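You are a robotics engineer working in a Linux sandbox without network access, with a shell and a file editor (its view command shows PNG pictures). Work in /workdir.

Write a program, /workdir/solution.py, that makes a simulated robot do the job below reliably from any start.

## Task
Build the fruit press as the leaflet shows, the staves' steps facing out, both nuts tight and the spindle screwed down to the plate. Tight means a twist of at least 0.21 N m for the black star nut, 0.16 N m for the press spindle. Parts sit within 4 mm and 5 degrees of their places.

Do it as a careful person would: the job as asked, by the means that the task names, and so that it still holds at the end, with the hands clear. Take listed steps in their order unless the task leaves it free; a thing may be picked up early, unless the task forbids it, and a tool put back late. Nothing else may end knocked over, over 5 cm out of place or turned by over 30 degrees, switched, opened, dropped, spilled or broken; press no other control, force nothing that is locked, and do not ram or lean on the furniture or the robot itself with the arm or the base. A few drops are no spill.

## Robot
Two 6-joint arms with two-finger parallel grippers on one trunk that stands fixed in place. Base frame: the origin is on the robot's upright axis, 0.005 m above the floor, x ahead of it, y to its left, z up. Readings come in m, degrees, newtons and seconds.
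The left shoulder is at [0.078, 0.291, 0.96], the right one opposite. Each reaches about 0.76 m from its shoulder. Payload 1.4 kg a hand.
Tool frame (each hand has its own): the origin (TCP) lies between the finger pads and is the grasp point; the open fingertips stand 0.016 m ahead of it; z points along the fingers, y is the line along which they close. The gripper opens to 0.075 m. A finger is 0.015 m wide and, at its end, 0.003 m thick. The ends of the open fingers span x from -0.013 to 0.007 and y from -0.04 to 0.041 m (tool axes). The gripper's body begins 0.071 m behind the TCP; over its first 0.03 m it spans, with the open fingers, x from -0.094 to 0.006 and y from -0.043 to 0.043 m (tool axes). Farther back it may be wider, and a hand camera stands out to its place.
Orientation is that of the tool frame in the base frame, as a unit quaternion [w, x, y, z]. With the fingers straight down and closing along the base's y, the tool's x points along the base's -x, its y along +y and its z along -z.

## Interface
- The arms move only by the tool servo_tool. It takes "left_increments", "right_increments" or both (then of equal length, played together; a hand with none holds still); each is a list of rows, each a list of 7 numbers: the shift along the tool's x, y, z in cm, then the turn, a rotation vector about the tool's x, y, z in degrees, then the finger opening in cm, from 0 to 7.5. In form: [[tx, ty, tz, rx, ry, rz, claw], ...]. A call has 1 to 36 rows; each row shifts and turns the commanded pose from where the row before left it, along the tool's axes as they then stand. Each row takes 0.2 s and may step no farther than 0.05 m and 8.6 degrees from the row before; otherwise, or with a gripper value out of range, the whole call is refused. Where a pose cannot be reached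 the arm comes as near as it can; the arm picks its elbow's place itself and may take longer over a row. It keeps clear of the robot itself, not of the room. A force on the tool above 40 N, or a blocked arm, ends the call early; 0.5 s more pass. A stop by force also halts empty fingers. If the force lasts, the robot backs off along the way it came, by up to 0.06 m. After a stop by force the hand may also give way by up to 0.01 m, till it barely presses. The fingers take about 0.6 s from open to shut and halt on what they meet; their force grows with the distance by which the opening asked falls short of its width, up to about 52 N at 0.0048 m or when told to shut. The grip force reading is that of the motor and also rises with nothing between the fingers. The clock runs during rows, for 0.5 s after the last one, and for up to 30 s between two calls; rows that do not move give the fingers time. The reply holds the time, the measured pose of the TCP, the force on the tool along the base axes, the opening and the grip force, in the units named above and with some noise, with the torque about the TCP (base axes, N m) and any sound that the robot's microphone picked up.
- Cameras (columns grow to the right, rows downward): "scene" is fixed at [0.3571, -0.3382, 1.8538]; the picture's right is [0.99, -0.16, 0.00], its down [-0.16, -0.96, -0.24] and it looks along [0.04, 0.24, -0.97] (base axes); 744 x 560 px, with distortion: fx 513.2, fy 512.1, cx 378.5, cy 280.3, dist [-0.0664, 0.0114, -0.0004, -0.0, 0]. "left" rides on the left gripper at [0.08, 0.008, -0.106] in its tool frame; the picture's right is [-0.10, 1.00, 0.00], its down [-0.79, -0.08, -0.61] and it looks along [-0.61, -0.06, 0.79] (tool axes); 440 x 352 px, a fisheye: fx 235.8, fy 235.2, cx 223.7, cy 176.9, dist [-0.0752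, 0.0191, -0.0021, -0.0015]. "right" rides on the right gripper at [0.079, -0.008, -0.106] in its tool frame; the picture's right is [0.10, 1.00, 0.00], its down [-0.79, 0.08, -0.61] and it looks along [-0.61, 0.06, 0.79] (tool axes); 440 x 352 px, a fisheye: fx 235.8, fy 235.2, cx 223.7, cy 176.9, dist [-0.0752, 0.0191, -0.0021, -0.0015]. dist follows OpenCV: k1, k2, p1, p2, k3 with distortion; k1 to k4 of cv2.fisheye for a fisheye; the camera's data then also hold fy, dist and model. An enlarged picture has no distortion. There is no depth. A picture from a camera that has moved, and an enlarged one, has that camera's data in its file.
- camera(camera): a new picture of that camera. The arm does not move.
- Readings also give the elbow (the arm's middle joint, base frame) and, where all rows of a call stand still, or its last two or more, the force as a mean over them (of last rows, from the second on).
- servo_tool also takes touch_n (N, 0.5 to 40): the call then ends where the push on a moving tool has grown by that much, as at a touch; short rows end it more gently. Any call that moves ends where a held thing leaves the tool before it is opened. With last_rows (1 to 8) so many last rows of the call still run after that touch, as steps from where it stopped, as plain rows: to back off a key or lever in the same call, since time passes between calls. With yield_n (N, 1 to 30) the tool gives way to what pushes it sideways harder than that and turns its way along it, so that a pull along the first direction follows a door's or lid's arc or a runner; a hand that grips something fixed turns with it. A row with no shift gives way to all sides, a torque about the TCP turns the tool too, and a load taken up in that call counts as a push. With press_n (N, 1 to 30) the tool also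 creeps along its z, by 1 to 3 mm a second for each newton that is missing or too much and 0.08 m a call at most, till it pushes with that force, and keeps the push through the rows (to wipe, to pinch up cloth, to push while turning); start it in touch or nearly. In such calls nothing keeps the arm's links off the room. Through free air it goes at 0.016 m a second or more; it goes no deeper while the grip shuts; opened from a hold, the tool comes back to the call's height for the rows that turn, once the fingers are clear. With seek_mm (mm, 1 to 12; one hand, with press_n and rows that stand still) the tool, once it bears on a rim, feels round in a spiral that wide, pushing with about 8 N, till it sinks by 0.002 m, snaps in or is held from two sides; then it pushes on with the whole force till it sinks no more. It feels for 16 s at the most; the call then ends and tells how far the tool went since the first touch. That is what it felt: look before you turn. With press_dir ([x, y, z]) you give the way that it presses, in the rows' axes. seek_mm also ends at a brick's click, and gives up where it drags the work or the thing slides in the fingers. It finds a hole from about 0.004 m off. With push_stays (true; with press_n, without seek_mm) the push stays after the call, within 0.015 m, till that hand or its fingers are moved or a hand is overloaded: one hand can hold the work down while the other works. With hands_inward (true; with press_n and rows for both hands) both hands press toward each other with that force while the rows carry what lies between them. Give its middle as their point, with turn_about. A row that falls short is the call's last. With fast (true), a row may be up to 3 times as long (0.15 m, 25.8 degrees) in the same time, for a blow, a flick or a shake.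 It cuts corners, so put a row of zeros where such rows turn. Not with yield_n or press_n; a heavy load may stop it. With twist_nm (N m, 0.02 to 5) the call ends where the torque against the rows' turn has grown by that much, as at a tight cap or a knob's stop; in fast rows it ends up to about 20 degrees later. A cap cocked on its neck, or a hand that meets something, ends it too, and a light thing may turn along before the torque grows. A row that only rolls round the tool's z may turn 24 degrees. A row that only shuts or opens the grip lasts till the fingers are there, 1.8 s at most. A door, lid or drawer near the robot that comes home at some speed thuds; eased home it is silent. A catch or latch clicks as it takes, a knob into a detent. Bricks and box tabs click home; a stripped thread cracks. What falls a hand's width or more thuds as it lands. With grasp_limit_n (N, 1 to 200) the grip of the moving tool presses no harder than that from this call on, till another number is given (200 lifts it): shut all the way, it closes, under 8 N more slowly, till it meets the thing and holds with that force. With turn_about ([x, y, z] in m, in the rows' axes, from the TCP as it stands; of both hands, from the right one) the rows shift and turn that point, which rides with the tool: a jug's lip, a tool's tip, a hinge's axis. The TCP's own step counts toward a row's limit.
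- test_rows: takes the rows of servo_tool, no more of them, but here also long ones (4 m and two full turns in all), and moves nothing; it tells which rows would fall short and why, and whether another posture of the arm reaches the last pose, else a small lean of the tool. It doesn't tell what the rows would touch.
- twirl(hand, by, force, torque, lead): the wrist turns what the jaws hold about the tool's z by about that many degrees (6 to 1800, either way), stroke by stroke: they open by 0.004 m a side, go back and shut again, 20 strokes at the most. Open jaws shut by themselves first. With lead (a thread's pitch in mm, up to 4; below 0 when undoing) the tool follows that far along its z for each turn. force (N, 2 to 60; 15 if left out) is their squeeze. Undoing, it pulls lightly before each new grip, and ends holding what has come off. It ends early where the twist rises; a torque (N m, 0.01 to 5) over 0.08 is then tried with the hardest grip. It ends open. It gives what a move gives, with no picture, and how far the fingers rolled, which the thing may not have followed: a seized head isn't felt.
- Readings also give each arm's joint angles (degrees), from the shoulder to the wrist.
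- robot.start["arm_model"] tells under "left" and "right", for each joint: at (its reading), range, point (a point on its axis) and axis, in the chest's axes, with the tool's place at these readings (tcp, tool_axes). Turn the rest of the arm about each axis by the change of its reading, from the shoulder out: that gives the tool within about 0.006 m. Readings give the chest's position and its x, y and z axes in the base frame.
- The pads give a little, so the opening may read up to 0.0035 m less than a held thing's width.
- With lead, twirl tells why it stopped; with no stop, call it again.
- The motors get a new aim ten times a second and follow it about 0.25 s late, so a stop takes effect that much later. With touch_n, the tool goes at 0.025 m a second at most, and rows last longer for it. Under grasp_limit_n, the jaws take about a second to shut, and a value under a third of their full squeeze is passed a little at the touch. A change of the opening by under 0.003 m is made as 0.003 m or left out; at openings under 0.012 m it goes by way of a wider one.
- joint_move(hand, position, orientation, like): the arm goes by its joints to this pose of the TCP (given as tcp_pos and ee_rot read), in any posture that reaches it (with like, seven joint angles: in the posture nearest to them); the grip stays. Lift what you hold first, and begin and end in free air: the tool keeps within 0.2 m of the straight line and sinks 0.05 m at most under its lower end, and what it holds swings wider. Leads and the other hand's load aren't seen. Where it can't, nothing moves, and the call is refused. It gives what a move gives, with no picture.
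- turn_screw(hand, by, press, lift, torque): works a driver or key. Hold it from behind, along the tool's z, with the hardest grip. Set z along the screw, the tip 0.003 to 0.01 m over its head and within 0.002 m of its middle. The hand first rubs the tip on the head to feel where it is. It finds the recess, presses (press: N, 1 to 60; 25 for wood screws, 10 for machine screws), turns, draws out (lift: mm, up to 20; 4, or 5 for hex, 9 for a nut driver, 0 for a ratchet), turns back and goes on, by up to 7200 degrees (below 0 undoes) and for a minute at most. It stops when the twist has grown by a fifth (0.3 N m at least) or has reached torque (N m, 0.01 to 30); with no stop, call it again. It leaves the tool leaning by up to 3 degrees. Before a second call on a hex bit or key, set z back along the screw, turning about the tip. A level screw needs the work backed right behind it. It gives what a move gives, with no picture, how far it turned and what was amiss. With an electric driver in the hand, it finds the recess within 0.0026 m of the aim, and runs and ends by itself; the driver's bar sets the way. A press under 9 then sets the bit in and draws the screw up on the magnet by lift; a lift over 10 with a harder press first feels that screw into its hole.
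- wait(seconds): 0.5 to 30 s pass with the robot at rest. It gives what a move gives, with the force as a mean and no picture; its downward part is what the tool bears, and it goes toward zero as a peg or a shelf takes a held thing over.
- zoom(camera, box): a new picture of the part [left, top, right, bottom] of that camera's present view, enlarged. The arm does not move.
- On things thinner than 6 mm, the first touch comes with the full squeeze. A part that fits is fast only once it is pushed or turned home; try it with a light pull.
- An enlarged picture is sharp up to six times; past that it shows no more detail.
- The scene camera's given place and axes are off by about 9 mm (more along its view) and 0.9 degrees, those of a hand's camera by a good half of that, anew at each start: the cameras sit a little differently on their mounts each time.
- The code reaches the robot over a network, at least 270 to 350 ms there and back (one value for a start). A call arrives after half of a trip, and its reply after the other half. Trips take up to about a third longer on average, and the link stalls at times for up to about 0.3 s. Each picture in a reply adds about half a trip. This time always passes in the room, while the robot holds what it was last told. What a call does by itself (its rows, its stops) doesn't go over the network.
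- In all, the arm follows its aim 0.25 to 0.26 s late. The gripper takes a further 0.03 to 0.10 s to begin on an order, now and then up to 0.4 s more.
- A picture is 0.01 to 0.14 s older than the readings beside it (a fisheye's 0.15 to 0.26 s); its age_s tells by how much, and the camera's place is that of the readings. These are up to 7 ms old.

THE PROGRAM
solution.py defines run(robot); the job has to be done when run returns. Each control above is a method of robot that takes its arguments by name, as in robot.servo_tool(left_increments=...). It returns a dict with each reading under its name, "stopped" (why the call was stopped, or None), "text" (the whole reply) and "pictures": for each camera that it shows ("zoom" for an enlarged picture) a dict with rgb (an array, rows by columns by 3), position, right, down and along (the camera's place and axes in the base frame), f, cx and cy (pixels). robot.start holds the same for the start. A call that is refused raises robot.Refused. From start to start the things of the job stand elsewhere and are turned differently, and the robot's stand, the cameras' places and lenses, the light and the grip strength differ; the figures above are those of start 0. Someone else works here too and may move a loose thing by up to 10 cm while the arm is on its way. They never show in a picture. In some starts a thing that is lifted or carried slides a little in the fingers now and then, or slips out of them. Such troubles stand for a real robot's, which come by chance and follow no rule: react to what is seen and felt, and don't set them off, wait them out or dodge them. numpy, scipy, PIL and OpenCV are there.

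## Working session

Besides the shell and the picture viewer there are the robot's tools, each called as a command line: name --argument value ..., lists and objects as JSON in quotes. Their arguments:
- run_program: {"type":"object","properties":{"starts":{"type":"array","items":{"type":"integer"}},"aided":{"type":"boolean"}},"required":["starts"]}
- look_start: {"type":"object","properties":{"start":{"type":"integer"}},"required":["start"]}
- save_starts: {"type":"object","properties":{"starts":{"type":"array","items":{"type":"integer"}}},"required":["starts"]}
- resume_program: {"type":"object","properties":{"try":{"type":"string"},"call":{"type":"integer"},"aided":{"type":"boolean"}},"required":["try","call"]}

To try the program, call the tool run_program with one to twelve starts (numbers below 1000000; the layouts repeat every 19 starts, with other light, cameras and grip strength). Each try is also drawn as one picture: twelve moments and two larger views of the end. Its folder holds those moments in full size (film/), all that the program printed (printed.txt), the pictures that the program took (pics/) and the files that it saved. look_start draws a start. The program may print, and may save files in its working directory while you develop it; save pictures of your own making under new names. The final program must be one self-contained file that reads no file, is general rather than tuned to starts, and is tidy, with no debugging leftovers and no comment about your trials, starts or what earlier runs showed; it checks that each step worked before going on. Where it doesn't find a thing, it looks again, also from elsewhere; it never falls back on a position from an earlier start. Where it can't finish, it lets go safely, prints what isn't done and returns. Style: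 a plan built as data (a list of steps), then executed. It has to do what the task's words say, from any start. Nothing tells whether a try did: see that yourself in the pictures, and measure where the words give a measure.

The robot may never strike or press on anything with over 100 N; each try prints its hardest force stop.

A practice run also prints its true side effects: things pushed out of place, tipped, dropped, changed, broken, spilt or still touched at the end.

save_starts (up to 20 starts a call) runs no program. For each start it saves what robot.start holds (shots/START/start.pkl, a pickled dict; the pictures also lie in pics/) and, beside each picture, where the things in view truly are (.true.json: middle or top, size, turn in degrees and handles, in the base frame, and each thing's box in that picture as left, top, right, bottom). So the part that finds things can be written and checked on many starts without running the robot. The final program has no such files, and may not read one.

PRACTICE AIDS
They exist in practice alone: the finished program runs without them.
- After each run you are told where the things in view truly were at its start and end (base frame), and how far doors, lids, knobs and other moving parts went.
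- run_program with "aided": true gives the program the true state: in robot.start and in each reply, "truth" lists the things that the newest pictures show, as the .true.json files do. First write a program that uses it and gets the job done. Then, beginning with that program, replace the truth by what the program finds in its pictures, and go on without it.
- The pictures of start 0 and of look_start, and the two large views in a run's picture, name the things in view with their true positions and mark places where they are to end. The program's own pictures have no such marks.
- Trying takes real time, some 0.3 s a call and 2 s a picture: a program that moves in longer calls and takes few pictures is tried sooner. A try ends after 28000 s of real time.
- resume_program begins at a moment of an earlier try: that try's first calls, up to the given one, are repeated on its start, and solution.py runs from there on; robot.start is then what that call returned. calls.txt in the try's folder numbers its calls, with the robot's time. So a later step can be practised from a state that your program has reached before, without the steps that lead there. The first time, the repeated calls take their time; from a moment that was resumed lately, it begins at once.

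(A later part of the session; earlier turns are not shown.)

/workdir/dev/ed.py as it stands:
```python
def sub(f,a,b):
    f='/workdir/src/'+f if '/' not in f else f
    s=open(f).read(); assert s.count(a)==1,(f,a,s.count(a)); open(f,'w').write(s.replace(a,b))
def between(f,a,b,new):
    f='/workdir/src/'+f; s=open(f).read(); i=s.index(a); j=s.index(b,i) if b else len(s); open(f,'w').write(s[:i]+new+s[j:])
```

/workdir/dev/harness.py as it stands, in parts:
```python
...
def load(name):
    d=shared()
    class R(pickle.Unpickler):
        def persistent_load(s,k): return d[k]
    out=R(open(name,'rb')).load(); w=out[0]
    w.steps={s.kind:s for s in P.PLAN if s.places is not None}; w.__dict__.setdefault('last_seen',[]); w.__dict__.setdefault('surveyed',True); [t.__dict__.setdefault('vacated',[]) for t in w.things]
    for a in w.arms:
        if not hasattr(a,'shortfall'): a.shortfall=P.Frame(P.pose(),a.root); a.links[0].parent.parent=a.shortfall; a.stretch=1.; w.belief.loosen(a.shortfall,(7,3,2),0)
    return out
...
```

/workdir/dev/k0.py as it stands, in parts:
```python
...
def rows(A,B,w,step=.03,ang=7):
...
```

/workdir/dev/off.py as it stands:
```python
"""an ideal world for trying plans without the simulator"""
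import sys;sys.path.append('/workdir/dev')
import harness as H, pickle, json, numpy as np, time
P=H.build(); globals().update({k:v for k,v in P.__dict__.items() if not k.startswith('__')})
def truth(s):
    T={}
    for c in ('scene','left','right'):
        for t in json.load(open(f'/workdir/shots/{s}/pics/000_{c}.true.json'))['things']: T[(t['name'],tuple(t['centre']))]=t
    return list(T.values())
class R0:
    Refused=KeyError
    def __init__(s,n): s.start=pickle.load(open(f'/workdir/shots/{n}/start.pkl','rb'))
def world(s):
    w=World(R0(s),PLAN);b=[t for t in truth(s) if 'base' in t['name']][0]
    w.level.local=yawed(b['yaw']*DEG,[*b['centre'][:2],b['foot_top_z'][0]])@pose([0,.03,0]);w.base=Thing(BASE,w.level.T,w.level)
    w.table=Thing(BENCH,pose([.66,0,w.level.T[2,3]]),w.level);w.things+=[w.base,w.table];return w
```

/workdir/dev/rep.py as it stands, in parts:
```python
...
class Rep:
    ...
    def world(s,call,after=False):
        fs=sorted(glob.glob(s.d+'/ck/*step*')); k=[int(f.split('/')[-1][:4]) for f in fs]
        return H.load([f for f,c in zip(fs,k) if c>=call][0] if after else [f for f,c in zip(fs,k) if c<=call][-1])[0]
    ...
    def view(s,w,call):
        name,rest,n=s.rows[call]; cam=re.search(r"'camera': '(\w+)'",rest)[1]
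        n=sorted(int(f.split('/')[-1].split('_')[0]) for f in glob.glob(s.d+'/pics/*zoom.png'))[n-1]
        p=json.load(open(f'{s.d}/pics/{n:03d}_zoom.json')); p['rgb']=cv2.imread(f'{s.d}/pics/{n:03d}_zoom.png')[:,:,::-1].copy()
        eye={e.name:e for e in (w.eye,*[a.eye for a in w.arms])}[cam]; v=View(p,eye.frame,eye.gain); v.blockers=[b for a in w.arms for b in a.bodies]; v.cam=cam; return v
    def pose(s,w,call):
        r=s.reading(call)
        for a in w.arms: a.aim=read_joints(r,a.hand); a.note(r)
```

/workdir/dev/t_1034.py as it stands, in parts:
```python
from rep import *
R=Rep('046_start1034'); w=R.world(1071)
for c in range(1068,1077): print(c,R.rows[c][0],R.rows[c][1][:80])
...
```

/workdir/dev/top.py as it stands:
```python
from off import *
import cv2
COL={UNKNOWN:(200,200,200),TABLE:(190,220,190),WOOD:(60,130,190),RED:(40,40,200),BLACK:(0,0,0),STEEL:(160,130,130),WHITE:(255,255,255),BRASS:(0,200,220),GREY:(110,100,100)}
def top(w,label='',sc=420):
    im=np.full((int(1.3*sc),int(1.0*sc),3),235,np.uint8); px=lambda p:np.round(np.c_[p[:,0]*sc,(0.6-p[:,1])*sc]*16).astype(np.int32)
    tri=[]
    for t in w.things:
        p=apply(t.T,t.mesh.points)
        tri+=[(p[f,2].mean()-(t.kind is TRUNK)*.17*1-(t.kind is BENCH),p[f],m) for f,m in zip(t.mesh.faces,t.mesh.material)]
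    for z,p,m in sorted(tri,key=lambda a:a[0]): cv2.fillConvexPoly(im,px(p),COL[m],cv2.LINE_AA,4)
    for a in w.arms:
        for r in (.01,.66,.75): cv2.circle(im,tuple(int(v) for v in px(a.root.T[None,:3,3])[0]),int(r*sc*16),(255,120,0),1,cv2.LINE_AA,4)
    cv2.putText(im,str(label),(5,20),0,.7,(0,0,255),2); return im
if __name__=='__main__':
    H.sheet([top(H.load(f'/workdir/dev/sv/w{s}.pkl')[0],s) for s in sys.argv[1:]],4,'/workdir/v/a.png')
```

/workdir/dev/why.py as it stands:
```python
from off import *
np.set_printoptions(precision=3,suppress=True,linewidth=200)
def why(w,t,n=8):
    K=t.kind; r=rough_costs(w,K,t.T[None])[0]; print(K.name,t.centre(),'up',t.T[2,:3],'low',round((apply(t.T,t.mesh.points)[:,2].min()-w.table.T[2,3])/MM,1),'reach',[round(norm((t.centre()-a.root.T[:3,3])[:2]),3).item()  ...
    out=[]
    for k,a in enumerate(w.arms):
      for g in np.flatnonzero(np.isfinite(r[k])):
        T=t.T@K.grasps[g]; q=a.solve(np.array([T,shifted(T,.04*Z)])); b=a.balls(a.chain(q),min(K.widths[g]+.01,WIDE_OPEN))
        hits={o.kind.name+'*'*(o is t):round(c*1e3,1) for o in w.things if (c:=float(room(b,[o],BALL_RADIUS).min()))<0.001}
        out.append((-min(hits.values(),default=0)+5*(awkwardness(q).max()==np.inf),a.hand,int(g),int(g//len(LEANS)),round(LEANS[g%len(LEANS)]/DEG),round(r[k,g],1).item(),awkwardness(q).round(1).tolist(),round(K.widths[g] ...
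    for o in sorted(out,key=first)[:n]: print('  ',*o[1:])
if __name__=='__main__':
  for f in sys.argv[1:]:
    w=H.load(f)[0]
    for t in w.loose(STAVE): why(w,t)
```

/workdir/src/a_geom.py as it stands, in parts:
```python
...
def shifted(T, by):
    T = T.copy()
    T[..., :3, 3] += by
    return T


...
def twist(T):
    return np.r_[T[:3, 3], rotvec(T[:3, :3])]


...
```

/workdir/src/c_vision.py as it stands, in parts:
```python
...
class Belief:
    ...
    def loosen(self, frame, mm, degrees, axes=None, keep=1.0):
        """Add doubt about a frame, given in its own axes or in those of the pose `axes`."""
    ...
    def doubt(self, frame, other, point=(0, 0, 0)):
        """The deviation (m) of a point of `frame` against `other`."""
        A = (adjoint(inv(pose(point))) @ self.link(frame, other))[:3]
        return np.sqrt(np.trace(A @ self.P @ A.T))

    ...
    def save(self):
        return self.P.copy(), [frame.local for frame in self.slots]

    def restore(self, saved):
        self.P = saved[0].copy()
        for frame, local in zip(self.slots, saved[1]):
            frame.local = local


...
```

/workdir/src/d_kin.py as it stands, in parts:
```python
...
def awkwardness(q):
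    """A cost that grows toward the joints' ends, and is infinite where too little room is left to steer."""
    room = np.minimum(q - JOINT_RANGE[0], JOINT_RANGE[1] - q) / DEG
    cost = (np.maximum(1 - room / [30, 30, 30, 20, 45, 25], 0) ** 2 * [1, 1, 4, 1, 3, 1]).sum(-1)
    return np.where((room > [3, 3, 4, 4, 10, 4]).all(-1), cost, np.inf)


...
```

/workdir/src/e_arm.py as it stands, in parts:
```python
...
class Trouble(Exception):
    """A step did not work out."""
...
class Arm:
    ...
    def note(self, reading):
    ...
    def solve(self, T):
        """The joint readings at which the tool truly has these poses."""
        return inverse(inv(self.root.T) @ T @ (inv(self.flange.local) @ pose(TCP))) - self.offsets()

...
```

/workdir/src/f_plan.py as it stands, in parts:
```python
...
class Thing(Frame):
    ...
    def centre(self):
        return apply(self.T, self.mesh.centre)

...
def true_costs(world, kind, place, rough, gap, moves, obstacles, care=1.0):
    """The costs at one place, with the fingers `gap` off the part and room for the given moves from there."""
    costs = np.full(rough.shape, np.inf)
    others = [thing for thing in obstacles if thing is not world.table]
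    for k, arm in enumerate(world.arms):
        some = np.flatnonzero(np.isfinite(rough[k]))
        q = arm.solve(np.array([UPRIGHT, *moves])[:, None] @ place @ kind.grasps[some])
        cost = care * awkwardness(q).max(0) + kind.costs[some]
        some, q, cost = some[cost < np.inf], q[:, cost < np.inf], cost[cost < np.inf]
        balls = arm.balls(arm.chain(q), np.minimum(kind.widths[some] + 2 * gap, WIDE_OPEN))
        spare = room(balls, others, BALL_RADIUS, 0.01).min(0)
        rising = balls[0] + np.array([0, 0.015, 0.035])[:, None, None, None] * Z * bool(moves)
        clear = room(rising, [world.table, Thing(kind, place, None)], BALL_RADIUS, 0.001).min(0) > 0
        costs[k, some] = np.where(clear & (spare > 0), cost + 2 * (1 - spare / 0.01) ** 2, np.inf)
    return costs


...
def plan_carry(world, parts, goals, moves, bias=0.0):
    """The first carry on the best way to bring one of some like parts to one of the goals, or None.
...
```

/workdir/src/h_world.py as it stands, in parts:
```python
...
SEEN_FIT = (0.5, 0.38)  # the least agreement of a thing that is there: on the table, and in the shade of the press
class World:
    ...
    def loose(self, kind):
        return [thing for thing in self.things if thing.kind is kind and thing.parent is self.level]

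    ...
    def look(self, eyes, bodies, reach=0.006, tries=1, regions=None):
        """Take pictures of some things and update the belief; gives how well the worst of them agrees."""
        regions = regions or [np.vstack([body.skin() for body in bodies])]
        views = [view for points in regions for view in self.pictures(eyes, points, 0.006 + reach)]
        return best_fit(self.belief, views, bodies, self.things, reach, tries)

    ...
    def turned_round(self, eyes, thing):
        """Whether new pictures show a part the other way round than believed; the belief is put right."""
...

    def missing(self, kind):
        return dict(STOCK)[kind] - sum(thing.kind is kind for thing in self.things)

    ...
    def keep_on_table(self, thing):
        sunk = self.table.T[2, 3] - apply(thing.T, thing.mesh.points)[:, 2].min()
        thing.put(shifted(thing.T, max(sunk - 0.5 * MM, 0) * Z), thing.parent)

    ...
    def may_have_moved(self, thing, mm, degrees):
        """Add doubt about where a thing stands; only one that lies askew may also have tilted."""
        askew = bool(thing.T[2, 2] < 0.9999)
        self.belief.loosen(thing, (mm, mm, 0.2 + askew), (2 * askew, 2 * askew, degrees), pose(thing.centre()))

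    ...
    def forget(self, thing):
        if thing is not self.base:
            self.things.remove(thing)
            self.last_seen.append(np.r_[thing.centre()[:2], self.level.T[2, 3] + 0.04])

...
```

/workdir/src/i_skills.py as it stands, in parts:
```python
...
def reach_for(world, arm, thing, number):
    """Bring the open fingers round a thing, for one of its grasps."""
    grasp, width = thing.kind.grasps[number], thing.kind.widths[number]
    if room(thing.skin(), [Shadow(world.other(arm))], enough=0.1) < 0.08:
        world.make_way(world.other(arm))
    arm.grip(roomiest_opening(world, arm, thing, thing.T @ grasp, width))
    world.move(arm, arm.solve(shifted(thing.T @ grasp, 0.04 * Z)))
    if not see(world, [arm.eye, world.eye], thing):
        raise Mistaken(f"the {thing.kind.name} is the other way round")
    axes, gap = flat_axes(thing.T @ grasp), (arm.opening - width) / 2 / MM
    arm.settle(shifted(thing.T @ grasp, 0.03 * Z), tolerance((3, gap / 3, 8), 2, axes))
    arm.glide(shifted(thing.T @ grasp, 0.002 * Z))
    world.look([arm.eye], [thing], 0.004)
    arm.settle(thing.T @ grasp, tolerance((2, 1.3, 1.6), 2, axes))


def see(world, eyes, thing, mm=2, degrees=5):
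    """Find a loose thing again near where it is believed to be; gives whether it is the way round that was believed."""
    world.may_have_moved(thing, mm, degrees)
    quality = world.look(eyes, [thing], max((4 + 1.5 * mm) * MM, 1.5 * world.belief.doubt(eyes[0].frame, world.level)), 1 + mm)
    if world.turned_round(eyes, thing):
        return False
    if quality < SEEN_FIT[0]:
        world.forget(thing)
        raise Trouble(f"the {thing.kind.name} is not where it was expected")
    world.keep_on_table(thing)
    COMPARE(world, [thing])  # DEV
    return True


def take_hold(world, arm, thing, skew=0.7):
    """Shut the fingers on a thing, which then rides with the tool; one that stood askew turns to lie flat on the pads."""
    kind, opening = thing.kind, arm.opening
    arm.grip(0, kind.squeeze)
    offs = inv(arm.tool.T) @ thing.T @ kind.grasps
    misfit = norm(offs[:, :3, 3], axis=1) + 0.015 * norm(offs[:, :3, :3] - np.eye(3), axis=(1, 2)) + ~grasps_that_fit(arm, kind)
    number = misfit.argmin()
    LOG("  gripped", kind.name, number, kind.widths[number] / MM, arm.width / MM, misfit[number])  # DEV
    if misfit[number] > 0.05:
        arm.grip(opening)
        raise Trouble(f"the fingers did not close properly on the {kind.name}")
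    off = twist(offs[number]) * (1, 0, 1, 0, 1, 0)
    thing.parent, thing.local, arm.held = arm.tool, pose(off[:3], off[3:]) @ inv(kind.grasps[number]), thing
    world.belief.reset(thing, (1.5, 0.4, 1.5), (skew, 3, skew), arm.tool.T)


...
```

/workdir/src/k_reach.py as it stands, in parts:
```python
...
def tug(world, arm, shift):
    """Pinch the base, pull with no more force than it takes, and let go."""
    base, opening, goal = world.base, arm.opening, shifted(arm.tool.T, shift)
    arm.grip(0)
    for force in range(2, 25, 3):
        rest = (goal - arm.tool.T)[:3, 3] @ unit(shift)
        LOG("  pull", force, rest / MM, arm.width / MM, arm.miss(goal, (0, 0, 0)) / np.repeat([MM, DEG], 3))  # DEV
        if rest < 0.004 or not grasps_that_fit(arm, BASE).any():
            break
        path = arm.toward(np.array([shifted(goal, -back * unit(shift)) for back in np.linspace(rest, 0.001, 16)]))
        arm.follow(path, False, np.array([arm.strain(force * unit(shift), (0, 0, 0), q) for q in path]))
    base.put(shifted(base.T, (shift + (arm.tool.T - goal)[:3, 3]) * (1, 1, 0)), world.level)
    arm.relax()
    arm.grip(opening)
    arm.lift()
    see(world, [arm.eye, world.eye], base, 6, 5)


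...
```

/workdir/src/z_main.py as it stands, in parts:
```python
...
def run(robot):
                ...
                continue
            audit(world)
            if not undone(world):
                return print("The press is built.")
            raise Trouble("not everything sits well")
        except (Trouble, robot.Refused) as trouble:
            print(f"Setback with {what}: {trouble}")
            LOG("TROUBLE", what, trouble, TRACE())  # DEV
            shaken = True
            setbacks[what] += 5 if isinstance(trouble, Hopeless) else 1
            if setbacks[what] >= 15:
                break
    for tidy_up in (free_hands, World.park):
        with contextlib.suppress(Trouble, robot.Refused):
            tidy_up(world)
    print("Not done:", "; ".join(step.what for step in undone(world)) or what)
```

```bash
cd /workdir; cat src/e_arm.py | sed -n 1,280p; sed -n 1,66p src/b_models.py
```

```text
# ---------------------------------------------------------------- an arm with soft, sticky joints

STIFFNESS = np.array([80, 80, 80, 10, 10, 10])
TRAIL = np.array([0.3, 0.3, 0.3, 0.75, 0.75, 0.75])
FRICTION = np.array([0.55, 1.5, 0.95, 1.25, 1.3, 0.85]) * DEG
JERK = np.array([0.12, 0.3, 0.35, 0.14, 0.12, 0.12]) * DEG
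SAG = np.array([0, 0.035, 0.035, 0.22, 0.2, 0]) * DEG
JOINT_SETS = np.array(list(itertools.product((0, 1), repeat=6))[1:])
WIDE_OPEN = 0.075


class Trouble(Exception):
    """A step did not work out."""


class Stopped(Trouble):
    """The robot ended a move early."""


class Mistaken(Trouble):
    """A part is another way round than was planned for."""


class Hopeless(Trouble):
    """There is no way to do a step as things now lie."""


class Blocked(Trouble):
    """There is no free way to a posture."""


def finger_mesh(side):
    return Mesh([loft([[(x0, side * a, z), (x1, side * a, z), (x1, side * b, z), (x0, side * b, z)]
                       for z, x0, x1, a, b in FINGER], BLACK)])


def arm_balls():
    """Balls that cover an arm with some room to spare: link, finger side, x, y, z and radius."""
    balls = []
    for z in (14.8, 10, 4, -3, -11, -20, -31, -43, -55):
        x0, x1, inner, outer = (np.interp(-z, -FINGER[:, 0], FINGER[:, k]) for k in range(1, 5))
        r = (outer - inner) / 2
        for x, side in grid(np.linspace(x0 + r, x1 - r, int((x1 - x0) / (5 + 1.5 * r)) + 1), (-1, 1)):
            balls.append((6, side, x, side * (inner + r), z, r + max(-z, 0) / 20))
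    balls += [(6, 0, x, y, -78, 21) for x, y in grid((-80, -56, -32, -9), (-30, -10, 10, 30))]
    balls += [(6, 0, -44, 0, z, 39) for z in (-110, -145, -180)]
    balls += [(6, 0, x, 0, -115, 16) for x in (10, 35, 60)] + [(6, 0, 88, y, -115, 26) for y in (-7, 7)]
    balls += [(3, 0, 0, 0, 0, 52), (3, 0, -55, 0, 74, 50), (3, 0, -45, 0, 30, 45)]
    balls += [(2, 0, -60, 0, z, 55) for z in range(50, 251, 50)] + [(2, 0, -15, 0, 0, 70)]
    balls += [(1, 0, 0, 0, z, 45) for z in (170, 220)]
    balls = np.array(balls)
    return balls[:, 0].astype(int), balls[:, 1], balls[:, 2:5] * MM, balls[:, 5] * MM


BALL_LINK, BALL_SIDE, BALL_PLACE, BALL_RADIUS = arm_balls()
FINGER_MESHES = [finger_mesh(side) for side in (-1, 1)]
GRIPPER_MESH = Mesh([box(-95, 8, -50, 50, -92, -59, UNKNOWN), column([(33, -200), (33, -92)], UNKNOWN, 10, (-44, 0)),
                     box(-15, 105, -20, 20, -132, -109, UNKNOWN)])
LINK_MESHES = [Mesh([solid]) for solid in (
    column([(52, -65), (52, 45)], UNKNOWN, 10), box(-38, 38, -48, 48, -35, 300, UNKNOWN),
    box(-100, -15, -42, 42, -30, 280, UNKNOWN), box(-90, 38, -40, 40, -38, 108, UNKNOWN))] + [None, None]


class Arm:
    """Where an arm truly is, as far as the cameras have shown, and how to bring it somewhere in spite of friction."""

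    def __init__(self, robot, hand, belief):
        self.robot, self.hand, self.belief = robot, hand, belief
        self.root = Frame(pose(SHOULDER[hand], -0.8 * DEG * Y))
        self.shortfall = link = Frame(pose(), self.root)  # an error that grows as the arm stretches
        belief.loosen(self.root, (9, 9, 4), (0.3, 0.4, 0.3)).loosen(link, (7, 3, 2), 0)
        self.stretch = 1.0
        self.links = []
        for axis, doubt, mesh in zip(JOINT_AXES, (0.7, 0.4, 0.4, 2.5, 1.8, 2.2), LINK_MESHES):
            link = Frame(pose(), Frame(pose(), link), mesh)
            belief.loosen(link, 0, doubt * np.eye(3)[axis])
            self.links.append(link)
        self.flange = Frame(pose(TCP), link)
        self.tool = Frame(pose(), self.flange, GRIPPER_MESH)
        self.fingers = [Frame(pose(), self.tool, mesh) for mesh in FINGER_MESHES]
        self.bodies = [*self.links[:4], self.tool, *self.fingers]
        mount = inv(read_pose(robot.start, hand)) @ camera_pose(robot.start["pictures"][hand])
        self.eye = Eye(robot, hand, Frame(mount, self.tool))
        belief.loosen(self.flange, 1, 0.3).loosen(self.eye.frame, 5, 0.5)
        self.q = self.aim = read_joints(robot.start, hand)
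        self.opening = self.width = min(robot.start[hand + "_width"], WIDE_OPEN)
        self.lag, self.kick = np.array([FRICTION, FRICTION]), np.zeros((2, 6))
        self.held = None
        self.note(robot.start)

    def give(self):
        torque = STIFFNESS * (self.aim - self.q) - weight_torque(self.q)
        return -0.17 * DEG * np.tanh(torque / 0.3) - SAG * torque

    def note(self, reading):
        q = read_joints(reading, self.hand)
        keep = np.exp(-norm(q - self.q) / (40 * DEG) - 0.02)
        self.q, self.width, self.torque = q, reading[self.hand + "_width"], np.array(reading[self.hand + "_torque"])
        for link, axis, place, angle in zip(self.links, JOINT_AXES, JOINT_PLACES, q + self.give()):
            link.parent.local = poses(place, axis_turn(axis, angle))
        for finger, side in zip(self.fingers, (-1, 1)):
            finger.local = pose(side * self.width / 2 * Y)
        play, fresh = keep * twist(self.tool.local), np.sqrt(1 - keep ** 2)
        self.tool.local = pose(play[:3], play[3:])
        self.belief.loosen(self.tool, 0.7 * fresh, 0.15 * fresh, keep=keep)
        growth = np.interp(q[2] / DEG, (28, 41, 52, 70), (1, 0.55, 0.2, 0.05)) / self.stretch
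        self.stretch *= growth
        self.shortfall.local = pose(growth * self.shortfall.local[:3, 3])
        self.belief.loosen(self.shortfall, self.stretch * fresh, 0, keep=growth)

    def offsets(self):
        return self.give() + [rotvec(link.local[:3, :3])[axis] for link, axis in zip(self.links, JOINT_AXES)]

    def solve(self, T):
        """The joint readings at which the tool truly has these poses."""
        return inverse(inv(self.root.T) @ T @ (inv(self.flange.local) @ pose(TCP))) - self.offsets()

    def toward(self, T):
        """As solve, but exact for poses near the present one."""
        back = inv(self.shortfall.local)
        return self.q + self.solve(back @ T) - self.solve(back @ self.tool.T)

    def chain(self, q):
        chain = self.root.T @ links(q + self.offsets())
        chain[6] = chain[5] @ self.flange.local
        return chain

    def balls(self, chain, opening):
        T = np.moveaxis(chain[BALL_LINK], 0, -3)
        places = BALL_PLACE + np.multiply.outer(opening, BALL_SIDE[:, None] * Y / 2)
        return np.einsum("...ij,...j->...i", T[..., :3, :3], places) + T[..., :3, 3]

    def strain(self, force, point, q):
        """How far the motors' aims must lead for the tool to exert a force at one of its points."""
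        chain = self.chain(q)
        return force @ jacobian(chain, apply(chain[6], point))[:3] / STIFFNESS

    def burden(self, q):
        if self.held is None:
            return np.zeros(6)
        return self.strain(9.81 * self.held.kind.mass * Z, apply(self.held.local, self.held.mesh.centre), q)

    def send(self, aims, **options):
        path = [self.aim]
        for aim in np.clip(aims, *JOINT_RANGE):
            step = twist(inv(forward(path[-1])) @ forward(aim))
            path += list(np.linspace(path[-1], aim, int(max(norm(step[:3]) / 0.046, norm(step[3:]) / (8 * DEG))) + 2)[1:])
        for k in range(0, len(path) - 1, 36):
            way = forward(np.array(path[k:k + 37]))
            rows = [[*(twist(step) / np.repeat([0.01, DEG], 3)).tolist(), self.opening * 100] for step in inv(way[:-1]) @ way[1:]]
            reading = self.robot.servo_tool(**{self.hand + "_increments": rows}, **options)
            self.aim = path[k + len(rows)]
            self.note(reading)
            short = np.abs(self.aim - self.q).max() > 12 * DEG
            if reading["stopped"] or short or "out of reach" in reading["text"]:
                self.regain()
                if reading["stopped"] or short or k + 37 < len(path):
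                    raise Stopped(reading["stopped"] or f"the {self.hand} arm fell short of its way")

    def regain(self):
        """Set the motors' aim to where the arm stands: it drifts over many rows, and is unknown after a stop."""
        self.aim = self.q + self.burden(self.q)
        T = READING_ROOT[self.hand] @ forward(self.aim)
        with contextlib.suppress(self.robot.Refused):
            self.note(self.robot.joint_move(
                hand=self.hand, position=T[:3, 3].tolist(), orientation=np.roll(Rotation.from_matrix(T[:3, :3]).as_quat(), 1).tolist(),
                like=np.insert((self.aim * MIRROR[self.hand] + READING_ZERO) / DEG, 2, 0).tolist()))

    def follow(self, path, learn=True, extra=0.0, **options):
        """Go along joint angles, one set a row, leading each joint by its friction; then ease off."""
        path = np.vstack([self.q, path])
        speed = np.diff(path, axis=0)
        way = np.clip(speed / (0.04 * DEG), -1, 1)
        burden = np.linspace(self.burden(path[0]), self.burden(path[-1]), len(speed))
        aims = path[1:] + way * np.where(way > 0, *self.lag) + burden + extra
        self.send([*(aims + TRAIL * speed), aims[-1], aims[-1], path[-1] + burden[-1]], **options)
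        if learn:
            steady = (np.abs(way[-3:].mean(0)) > 0.99) & (np.abs(speed[-3:].sum(0)) > 0.3 * DEG)
            short = np.clip((path[-1] - self.q) * way[-1] * steady, -DEG, DEG)
            self.lag[(way[-1] < 0).astype(int), range(6)] += 0.45 * short
            self.lag = np.clip(self.lag, 0.3 * FRICTION, 2 * FRICTION)

    def travel(self, waypoints):
        path = [self.q]
        for goal in waypoints:
            start = path[-1]
            way = forward(np.linspace(start, goal, 5))
            steps = np.array([twist(inv(A) @ B) for A, B in zip(way, way[1:])])
            count = int(max(norm(steps[:, :3], axis=1).sum() / 0.03, norm(steps[:, 3:], axis=1).sum() / (5.2 * DEG))) + 3
            t = np.linspace(0, 1, count)[1:, None]
            path += list(start + (goal - start) * t * t * (3 - 2 * t))
        self.follow(path[1:])
        self.regain()

    def glide(self, T, step=0.006, learn=True, circle=0.0):
        """Move the tool along a straight line, or in level circles round that line."""
        start = self.tool.T
        move = twist(inv(start) @ T)
        t = np.linspace(0, 1, int(max(norm(move[:3]) / step, norm(move[3:]) / (2 * DEG), 28 * (circle > 0))) + 2)[1:]
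        way = np.array([start @ pose(k * move[:3], k * move[3:]) for k in (np.minimum(3 * t, 1) if circle else t)])
        aside = axis_turn(2, 5 * np.pi * t)[:, 0] * circle * np.minimum(1.6 * np.sin(np.pi * t), 1)[:, None]
        self.follow(self.toward(shifted(way, aside)), learn)

    def lift(self, height=0.04):
        """Go straight up; at the end of the arm's reach, as straight as it can."""
        goal = shifted(self.tool.T, height * Z)
        if in_range(self.toward(goal)):
            return self.glide(goal)
        return self.follow([displaced(self, self.q, part * height * Z) for part in np.linspace(0.15, 1.2, 8)])

    def nudge(self, change):
        """Turn joints by small angles; the smallest are made by a short pulse, which jerks less than a steady pull."""
        start, way, size = self.q, np.sign(change), np.abs(change)
        slot, small = ((way < 0).astype(int), range(6)), size < 0.5 * DEG
        rest = start + change + self.burden(start)
        pull = rest + way * self.lag[slot] * ~small
        pulse = pull + way * (1.45 * self.lag[slot] + self.kick[slot] + size) * small
        self.send([pull] * (0 if small.all() else 3) + [pulse, rest])
        short = np.clip(size - (self.q - start) * way, -0.7 * DEG, 0.7 * DEG)
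        LOG("    nudge", change / DEG, (self.q - start) / DEG)  # DEV
        stuck = short > 0.7 * size
        self.kick[slot] = np.clip(self.kick[slot] + (short + 0.08 * DEG * stuck) * small, -0.6 * FRICTION, 0.9 * DEG)
        self.lag[slot] = np.clip(self.lag[slot] + 0.45 * short * ~small, 0.3 * FRICTION, 2 * FRICTION)

    def swing(self, point):
        """How a point of the tool moves for each metre that the shoulder alone lifts it."""
        way = jacobian(self.chain(self.q), apply(self.tool.T, point))[:3, 1]
        return way / way[2], np.eye(6)[1] / way[2]

    def miss(self, T, point):
        now = self.tool.T
        return np.r_[apply(T, point) - apply(now, point), rotvec(T[:3, :3] @ now[:3, :3].T)]

    def settle(self, T, weight, point=(0, 0, 0), tries=8):
        """Bring the tool to a pose, judged at one of its points, with the joints that move most finely."""
        for left in range(tries, -1, -1):
            miss = weight @ self.miss(T, point)
            LOG("   settle", self.miss(T, point) / np.repeat([MM, DEG], 3), norm(miss))  # DEV
            if norm(miss) < 1 + 0.06 * (tries - left) or not left:
                return norm(miss)
            J = weight @ jacobian(self.chain(self.q), apply(self.tool.T, point))
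            used = J * JOINT_SETS[:, None]
            changes = np.linalg.solve(used.transpose(0, 2, 1) @ used + np.eye(6) / (12 * DEG) ** 2, (miss @ used)[..., None])[..., 0]
            rest = norm(changes @ J.T - miss, axis=1)
            roughness = JOINT_SETS @ (norm(J, axis=0) * JERK) ** 2
            self.nudge(changes[np.argmin(roughness + rest ** 2 + 1e3 * np.maximum(rest - 0.75, 0))])

    def grip(self, opening, squeeze=200):
        self.opening = float(np.clip(opening, 0, WIDE_OPEN))
        self.send([self.aim] * 2, grasp_limit_n=squeeze)

    def relax(self):
        self.send([self.q + self.burden(self.q)])


class Shadow:
    """The room that an arm takes now and in some postures to come, as an obstacle."""

    def __init__(self, arm, margin=0.035, postures=()):
        balls = arm.balls(arm.chain(np.array([arm.q, *postures])), arm.width)
        self.centres, self.radii = balls.reshape(-1, 3), np.tile(BALL_RADIUS, len(balls)) + margin
        if arm.held:
            self.centres = np.vstack([self.centres, arm.held.skin()])
            self.radii = np.r_[self.radii, np.full(len(arm.held.kind.skin), margin)]

    def distance(self, points, within):
        reach = within[:, None] + self.radii.max()
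        near = np.all((points > self.centres.min(0) - reach) & (points < self.centres.max(0) + reach), 1)
        distance = within.copy()
        distance[near] = (cdist(points[near], self.centres) - self.radii).min(1)
        return distance


def tolerance(mm, degrees, axes=np.eye(3)):
    """Weights under which a shift of `mm` along one of the axes (columns), or a turn of `degrees`, counts as one."""
    weight = np.diag(1 / np.r_[np.ones(3) * mm * MM, np.ones(3) * degrees * DEG])
    weight[:3, :3] = weight[:3, :3] @ inv(axes)
    return weight


# ---------------------------------------------------------------- the things (sizes in mm)

# Sections of a finger in the tool's frame: z, x from, x to, inner face, outer face.
FINGER = np.array([(16, -5.2, 5.0, 0, 2.0), (13.5, -9.3, 7.3, 0, 2.2), (2, -18.4, 6.9, 0, 4.3), (-12, -31.1, 6.9, 0.7, 6.7),
                   (-24, -41.7, 7.2, 1.3, 11.3), (-36, -52.8, 7.2, 2.0, 16.3), (-48, -72.3, 6.8, 2.9, 21.9),
                   (-60, -89.5, 5.1, 3.5, 24.6)])
PAD = np.array([(x, 0, z) for z in range(-8, 17) for x in range(-20, 8)
                if np.interp(-z, -FINGER[:, 0], FINGER[:, 1]) <= x <= np.interp(-z, -FINGER[:, 0], FINGER[:, 2])]) * MM
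LEANS = np.arange(-24, 85, 6) * DEG
UPRIGHT, CENTRE = pose(), [(0, 0)]
ROUND, FLATS = range(0, 360, 15), np.arange(22.5, 360, 45)
MAKESHIFT = 2.5  # the cost from which a grasp serves to move a part about, but not to fit it
PASSING = 3.2  # the cost from which a grasp turns into another one as the fingers shut


def tipped(degrees, x, z, spin=0.0):
    """A resting pose, tipped over about the y axis."""
    return pose(np.array([x, 0, z]) * MM, degrees * DEG * Y) @ yawed(spin * DEG)


def grips(places, headings, low, depth, width, cost=0.0, rest=UPRIGHT, short=0):
    """Grasps from above of a part in one of its resting poses, the fingertips `low` over its foot."""
    found = []
    for place, heading, lean in itertools.product(places, headings, LEANS):
        R = tool_axes(0, lean)
        pad = PAD @ R.T
        patch = pad[pad[:, 2] < pad[:, 2].min() + depth * MM]
        tool = pose([-patch[:, 0].mean() - short * MM, 0, low * MM - pad[:, 2].min()], R)
        found.append((inv(rest) @ yawed(heading * DEG, np.r_[place, 0] * MM) @ tool, width * MM, cost))
    return found


def turning_grips(headings, leans, height, width):
    """Grasps at unusual leans, by which a part that has tipped over can be turned back."""
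    return [(poses(height * MM * Z, tool_axes(heading * DEG, lean * DEG)) @ pose(-13 * MM * Z), width * MM, MAKESHIFT)
            for heading in headings for lean in leans]


class Kind:
    """A sort of thing: how it looks, the room it takes, how it can lie and how it can be held.

    Half a turn about one of the axes `flips` leaves it looking much the same.
    """

    def __init__(self, name, solids, bulk, turns=1, mass=0.0, grasps=(), rests=(UPRIGHT,), squeeze=200, flips=()):
        self.name, self.mesh, self.bulk, self.turns = name, Mesh(solids), bulk, turns
        self.mass, self.rests, self.squeeze = mass, rests, squeeze
        self.flips = [turn_about(self.mesh.centre, np.pi * axis) for axis in flips]
        points, faces = self.mesh.scatter(3000)
        self.skin = points[spread_out(points, int(np.clip(self.mesh.radius * 1100, 30, 120)))]
        normals, materials = self.mesh.normals[faces], self.mesh.material[faces]
        exposed = self.distance(points + np.array([9, 16, 28, 45])[:, None, None] * MM * (normals + Z / 2)).min(0) > -MM
        vague = np.isin(materials, (UNKNOWN, STEEL) if RED in materials else UNKNOWN)
        shown = np.flatnonzero(exposed & (normals[:, 2] > -0.4) & ~vague)[:len(self.skin) + 20]
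        self.samples = (points - 1.5 * MM * normals)[shown], normals[shown], materials[shown]
        self.grasps, self.widths, self.costs = (np.array([g[k] for g in grasps]) for k in range(3))

    def distance(self, points):
        coordinates = np.moveaxis(points, -1, 0).copy()
        return np.min([piece(*coordinates) for piece in self.bulk], 0)

    def yaws(self, rest, step):
        """A resting pose, turned about the upright in all ways that look different."""
        return yawed(np.arange(0, 359 * DEG / (self.turns if abs(rest[2, 2]) > 0.999 else 1), step)) @ rest
```

```bash
cd /workdir; cat src/j_screw.py; sed -n '/^class Belief/,/^class Mesh/p' src/a_geom.py | head -90; cat dev/ed.py
```

```text
# ---------------------------------------------------------------- screwing: the leaning hand swings round like a spanner

FLAT = 45 * DEG


def on_axis(thing, height, yaw):
    return thing.place.T @ yawed(yaw, np.multiply.outer(height, Z))


def swing_costs(arm, thing, tools, obstacles):
    q, others = arm.solve(tools), [other for other in obstacles if other is not thing]
    return np.where(clearance(arm, q, others, thing.kind.widths[0] + 0.016) > 0.001, awkwardness(q), np.inf)


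def best_swing(world, thing, obstacles):
    """The easiest long strokes on a part: their cost, the arm, the grasp and the range of yaws."""
    yaws, options = np.arange(0, 360, 5) * DEG, []
    for arm, grasp in itertools.product(world.arms, thing.kind.grasps[4:len(LEANS)]):
        cost = np.max([swing_costs(arm, thing, on_axis(thing, z, yaws) @ grasp, obstacles) for z in (0, thing.off()[2] + 0.02)], 0)
        for count in (10, 19, 28):
            worst = ndimage.maximum_filter1d(cost, count, mode="wrap", origin=-(count // 2))
            low = yaws[worst.argmin()]
            options.append((worst.min() + 25 / count, arm, grasp, low, low + yaws[count - 1]))
    return min(options, key=first)


def screwing_cost(world):
    """A cost that is high where a nut or the spindle will be hard to turn, with the base where it stands."""
    built, total = [thing for thing in world.things if thing.kind not in world.steps], 0
    for kind, step in world.steps.items():
        for place in {tuple(T[:3, 3]): T for T in step.places}.values():
            built.append(Thing(kind, world.base.T @ shifted(place, step.thread * MM * Z), None))
            built[-1].place = Frame(place, world.base)
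            if step.thread:
                cost, _, grasp, *_ = best_swing(world, built[-1], built)
                total += np.interp(cost, (1.3, 2.6, 4), (0, 8, 50)) + np.interp(np.arccos(-grasp[2, 2]) / DEG, (66, 78, 84), (0, 6, 45))
    return total


def stroke(arm, thing, angle, pitch=0.0, press=0.0):
    """Turn the tool about a part's thread, following its pitch (mm)."""
    axis = thing.place.T
    yaws = np.linspace(0, angle, int(abs(angle) / (6.5 * DEG)) + 2)
    yaws = np.r_[yaws[1] / 2, yaws[1:-1], angle - yaws[1] / 2, angle - yaws[1] / 5, angle]
    path = arm.toward(on_axis(thing, yaws * pitch * MM / (2 * np.pi), yaws) @ inv(axis) @ arm.tool.T)
    arm.follow(path, False, np.array([arm.strain(-press * Z, (0, 0, 0), q) for q in path]))


def start_thread(world, step):
    """Set the part on its thread and give it a first turn."""
    (entry, play), = step.gates
    places = free_places_of(world, step)
    cramped = sum(np.minimum(rough_costs(world, step.kind, world.base.T @ places @ yawed(-turn * DEG, step.thread * MM * Z)), 2) for turn in (20, 50))
    fitting = fetch(world, step.kind, places, [(entry + 25) * MM * Z, step.thread * MM * Z], cramped.reshape(len(places), -1))
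    arm, thing = fitting.arm, fitting.thing
    for _ in range(6):
        fitting.line_up(entry * MM, play, step.degrees)
        fitting.dip(max(entry - 6, step.thread - 0.6) * MM)
        if entry - 6 > step.thread:
            fitting.work_down(step.thread * MM)
        fitting.look(0.004)
        yaws = -np.arange(0, 65, 5) * DEG
        costs = swing_costs(arm, thing, holding(arm, on_axis(thing, thing.off()[2], yaws)), [*world.things, Shadow(world.other(arm), 0.04)])
        stroke(arm, thing, yaws[np.cumprod(costs[1:] < max(1.5, costs[0] + 0.5)).sum()], step.pitch, press=2)
        fitting.look(0.004)
        LOG("  started", costs, arm.q / DEG, thing.off() / np.repeat([MM, DEG], 3))  # DEV
        if thing.off()[2] < (step.thread + 1.6) * MM and norm(thing.off()[:2]) < 0.0018:
            fitting.release(thing.off()[2])
            fitting.look(0.004)
            return arm.lift(0.025)
        arm.glide(fitting.tool_at((entry + 12) * MM * Z), 0.004, False)
        fitting.look(0.008)
    raise Trouble(f"the {thing.kind.name} does not take its thread")


def tighten(world, step):
    """Turn a started part down, stroke by stroke, till it holds back well over the torque asked.

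    The squeeze is limited so that the fingers slip, or are pried apart by the flats, before the thread is overloaded.
    """
    thing = next(thing for thing in world.fitted(step.kind) if not thing.tight)
    cost, arm, grasp, low, high = best_swing(world, thing, world.things)
    if cost == np.inf:
        raise Hopeless(f"no hand has room to turn the {thing.kind.name}")
    fitting, width, pitch = Fitting(world, arm, thing), thing.kind.widths[0], step.pitch * MM

    def next_hold():
        yaw = high + min(wrap(thing.off()[5] - high + 15 * DEG, FLAT) - 15 * DEG, 2 * DEG)
        return on_axis(thing, thing.off()[2], yaw) @ grasp

    def still_to_swing():
        return wrap(bearing((inv(thing.place.T) @ arm.tool.T @ inv(grasp))[:3, 0]) - low)

    arm.grip(width + 0.016)
    fitting.come(shifted(next_hold(), 0.02 * Z), arm.solve(on_axis(thing, thing.off()[2] / 2, np.linspace(low, high, 5)) @ grasp))
    arm.glide(next_hold())
    reckoned, strained = thing.off()[2], 0
    for count in range(70):
        arm.settle(next_hold(), tolerance((3, 3, 2), (3, 3, 6)))
        arm.regain()
        arm.grip(0, np.clip(2 - reckoned / pitch, 0.5, 1.45) / width)
        if abs(arm.width - width) > 0.004:
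            raise Trouble(f"the fingers did not close properly on the {thing.kind.name}")
        height, rest, narrowest = thing.off()[2], still_to_swing(), arm.width
        while rest > DEG and not thing.tight:
            angle = min(max((reckoned / pitch - 0.35) * 2 * np.pi, 11 * DEG), rest)
            stroke(arm, thing, -angle, step.pitch, press=2 * (count < 2))
            advance = angle / (2 * np.pi) * pitch
            rest, height, reckoned, narrowest = rest - angle, height - advance, reckoned - advance, min(narrowest, arm.width)
            if height < 0.002:
                strained += arm.torque[2] > step.torque + 0.18
                thing.tight = strained > 2 or arm.width > narrowest + 0.0011
            LOG("  stroke", count, angle / DEG, height / MM, reckoned / MM, arm.torque, arm.width / MM)  # DEV
        thing.put(on_axis(thing, height, low + still_to_swing()), world.base)
        world.belief.reset(thing, (0.3, 0.3, 1), (0.3, 0.3, 3))
        arm.grip(width + 0.016)
        if thing.tight:
            arm.lift(0.025)
            world.belief.loosen(world.base, (1, 1, 0), (0, 0, 1))
            return fitting.look(0.004)
        stroke(arm, thing, high - low - still_to_swing())
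        if count % 3 == 0:
            fitting.look(0.003)
            reckoned += (thing.off()[2] - reckoned) / 2
            if thing.off()[2] > reckoned + 0.002:
                break
    raise Trouble(f"the {thing.kind.name} does not get tight")
def sub(f,a,b):
    f='/workdir/src/'+f if '/' not in f else f
    s=open(f).read(); assert s.count(a)==1,(f,a,s.count(a)); open(f,'w').write(s.replace(a,b))
def between(f,a,b,new):
    f='/workdir/src/'+f; s=open(f).read(); i=s.index(a); j=s.index(b,i) if b else len(s); open(f,'w').write(s[:i]+new+s[j:])
```

```bash
cd /workdir/dev; cat > e1.py <<'E'
from ed import *
sub('e_arm.py','''        self.held = None
        self.note(robot.start)
''','''        self.held, self.flops = None, np.zeros((0, 6))
        self.note(robot.start)

    def flopped(self, q):
        """About how many steps have gone wrong in postures like these."""
        return np.exp(-(norm(q[..., None, :] - self.flops, axis=-1) / (30 * DEG)) ** 2).sum(-1)
''')
sub('f_plan.py','''        cost = care * awkwardness(q).max(0) + kind.costs[some]
''','''        cost = care * awkwardness(q).max(0) + kind.costs[some] + 2 * np.maximum(arm.flopped(q[0]) - 1, 0)
''')
sub('z_main.py','''            shaken = True
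            setbacks''','''            shaken = True
            for arm in world.arms:
                arm.flops = np.vstack([arm.flops, arm.q])
            setbacks''')
between('i_skills.py','def see(','def take_hold','''def see(world, arm, thing, mm=2, degrees=5):
    """Find a loose thing again near where it is believed to be; gives whether it lies the way that was believed."""
    eyes = [arm.eye, world.eye]
    world.may_have_moved(thing, mm, degrees)
    quality = world.look(eyes, [thing], max((4 + 1.5 * mm) * MM, 1.5 * world.belief.doubt(arm.eye.frame, world.level)), 1 + mm)
    if world.turned_round(eyes, thing) or (quality < SEEN_FIT[0] and world.propped_up(eyes, thing, quality)):
        return False
    if quality < (POOR_FIT if arm.flopped(arm.q) > 0.8 else SEEN_FIT[0]):  # glare can spoil the view from one side
        world.forget(thing)
        raise Trouble(f"the {thing.kind.name} is not where it was expected")
    world.keep_on_table(thing)
    COMPARE(world, [thing])  # DEV
    return True


''')
sub('h_world.py','''    def missing(self, kind):''','''    def propped_up(self, eyes, thing, quality):
        """Whether a part agrees with new pictures clearly better than `quality` once it may tilt; the belief is put right."""
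        if thing is self.base:
            return False
        before = self.belief.save()
        self.belief.loosen(thing, 5, 6, pose(thing.centre()))
        if self.look(eyes, [thing], 0.012, 10) > max(SEEN_FIT[0], quality + 0.08):
            self.keep_on_table(thing)
            return True
        self.belief.restore(before)
        return False

    def missing(self, kind):''')
import re
for f in ('i_skills.py','k_reach.py'):
    p='/workdir/src/'+f; s=open(p).read(); s=s.replace('see(world, [arm.eye, world.eye], ','see(world, arm, '); open(p,'w').write(s)
sub('i_skills.py','is the other way round")\n    axes','lies otherwise than it seemed")\n    axes')
sub('/workdir/dev/harness.py',"w.__dict__.setdefault('last_seen',[]);","w.__dict__.setdefault('last_seen',[]); [a.__dict__.setdefault('flops',P.np.zeros((0,6))) for a in w.arms];")
E
python e1.py; grep -n "[^_a-z]see(" ../src/*.py mock.py | cut -c1-140; grep -n "see\b" mock.py | head -5
cat > t_1026.py <<'E'
from rep import *
for run,kind,c0,calls in (('046_start1026',STEEL_HOOP,971,(974,975)),('046_start1026',STEEL_HOOP,1001,(1004,1005)),('046_start1026',STEEL_HOOP,831,(834,835)),('046_start1034',BAR,1071,(1074,1075)),('046_start1034',BAR,1131,(1134,1135)),('046_start1028',BLACK_HOOP,745,(747,748))):
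    R=Rep(run); w=R.world(c0)
    for c in range(c0,calls[0]):
        if R.rows[c][0]!='zoom': R.pose(w,c)
    t=w.loose(kind)[0]; vs=[R.view(w,c) for c in calls]; w.pictures=lambda *a:vs
    arm=[a for a in w.arms if a.hand==vs[0].cam][0]; T0=t.T
    try: r=see(w,arm,t)
    except Trouble as e: r=e
    print(run,r,twist(inv(T0)@t.T)/np.repeat([MM,DEG],3))
E
python t_1026.py | awk '/fit/{printf "%s ", $5; next} {print}'
```

```text
../src/i_skills.py:36:    if not see(world, arm, thing):
../src/i_skills.py:45:def see(world, arm, thing, mm=2, degrees=5):
../src/i_skills.py:123:    see(world, arm, thing)
../src/k_reach.py:39:    see(world, arm, base, 6, 5)
../src/k_reach.py:50:    see(world, arm, thing)
../src/k_reach.py:60:    see(world, arm, thing, 9, 15)
51:        g=P.see; P.see=lambda w,e,t,*a:(sys._getframe(1).f_code.co_name!='reach_for' and t.kind is not STAVE or sys._getframe(1).f_code.co_name=='drag') and ims.append(top(w,f'{s} {t.kind.name}',300)) and 0
(0.33, (0.34, (0.33, (0.75, 046_start1026 False [ 2.84 -1.51  8.02 -5.14 -5.31  0.27]
(0.33, (0.3, (0.34, (0.74, 046_start1026 False [ 3.59 -0.56  7.89 -5.25 -5.24  0.37]
(0.16, (0.16, (0.16, (0.18, (0.25, (0.15, (0.24, (0.17, (0.18, (0.21, (0.19, (0.19, (0.22, 046_start1026 the steel hoop is not where it was expected [ 0.  0.  0.  0.  0. -0.]
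(0.47, (0.48, (0.47, (0.47, (0.48, (0.47, (0.13, (0.47, (0.47, (0.48, (0.47, (0.48, 046_start1034 the crossbar is not where it was expected [ 0.19  0.55 -0.2   0.    0.   -0.1 ]
(0.47, (0.47, (0.48, (0.48, (0.32, (0.47, (0.48, (0.48, (0.48, (0.38, (0.48, 046_start1034 the crossbar is not where it was expected [ 0.18  0.79 -0.09  0.    0.   -0.03]
(0.07, (0.07, (0.08, (0.14, (0.08, (0.13, (0.11, (0.13, (0.08, (0.13, (0.09, (0.13, (0.09, 046_start1028 the black hoop is not where it was expected [-0.  0.  0.  0.  0. -0.]
```

```bash
cd /workdir/dev; cat > t_1026b.py <<'E'
from rep import *
from why import why
R=Rep('046_start1026'); w=R.world(971)
for c in range(971,974):
    if R.rows[c][0]!='zoom': R.pose(w,c)
t=w.loose(STEEL_HOOP)[0]; vs=[R.view(w,c) for c in (974,975)]; w.pictures=lambda *a:vs
arm=w.arms[1]; see(w,arm,t)
st=w.steps[STEEL_HOOP]; b=np.tile(np.where(t.kind.costs<MAKESHIFT,0,np.inf),2)
for k in range(7):
    c=plan_carry(w,[t],w.base.T@st.places,[pose(.047*Z)],b)
    c.arm.flops=np.vstack([c.arm.flops,c.arm.solve(shifted(t.T@t.kind.grasps[c.grasp],.04*Z))])
E
python t_1026b.py | grep -v " fit"; (time python mock.py 3 27) 2>&1 | tail -8 | cut -c1-200
```

```text
[0 0]   plan steel hoop 0.0 [np.int64(0), np.int64(2)] right 30 lean 42 2
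[0 0]   plan steel hoop 0.0 [np.int64(0), np.int64(2)] right 30 lean 42 2
[0 0]   plan steel hoop 0.02 [np.int64(0), np.int64(2)] right 32 lean 54 2
[0 0]   plan steel hoop 0.52 [np.int64(0), np.int64(2)] right 27 lean 24 2
[0 0]   plan steel hoop 1.13 [np.int64(0), np.int64(2)] right 32 lean 54 2
[0 0]   plan steel hoop 2.17 [np.int64(0), np.int64(2)] right 27 lean 24 2
[0 0]   plan steel hoop 2.86 [np.int64(0), np.int64(2)] right 32 lean 54 2
 3 cupR r r r r r r l r l r blaL blaR steR plaR croR(2.4) nutR nutR spiR OK 37s {}
27 cupR cupR cupR cupR cupR cupR cupR cupR
    !the cup does not come to hand['run:86', 'slide_in:335', 'fetch:183', 'take:177'] cupR cupR cupR cupR cupR cupR cupR cupR cupR
    !the fingers did not close properly on the cup['run:86', 'slide_in:344', 'leave:292', 'take_hold:70'] cupR <pull_base> l nutL l nutL l basR(2.0) basR(2.0) basR(2.0) l l l l l l l r l blaL blaR ste

real	1m25.272s
user	1m59.989s
sys	0m1.625s
```

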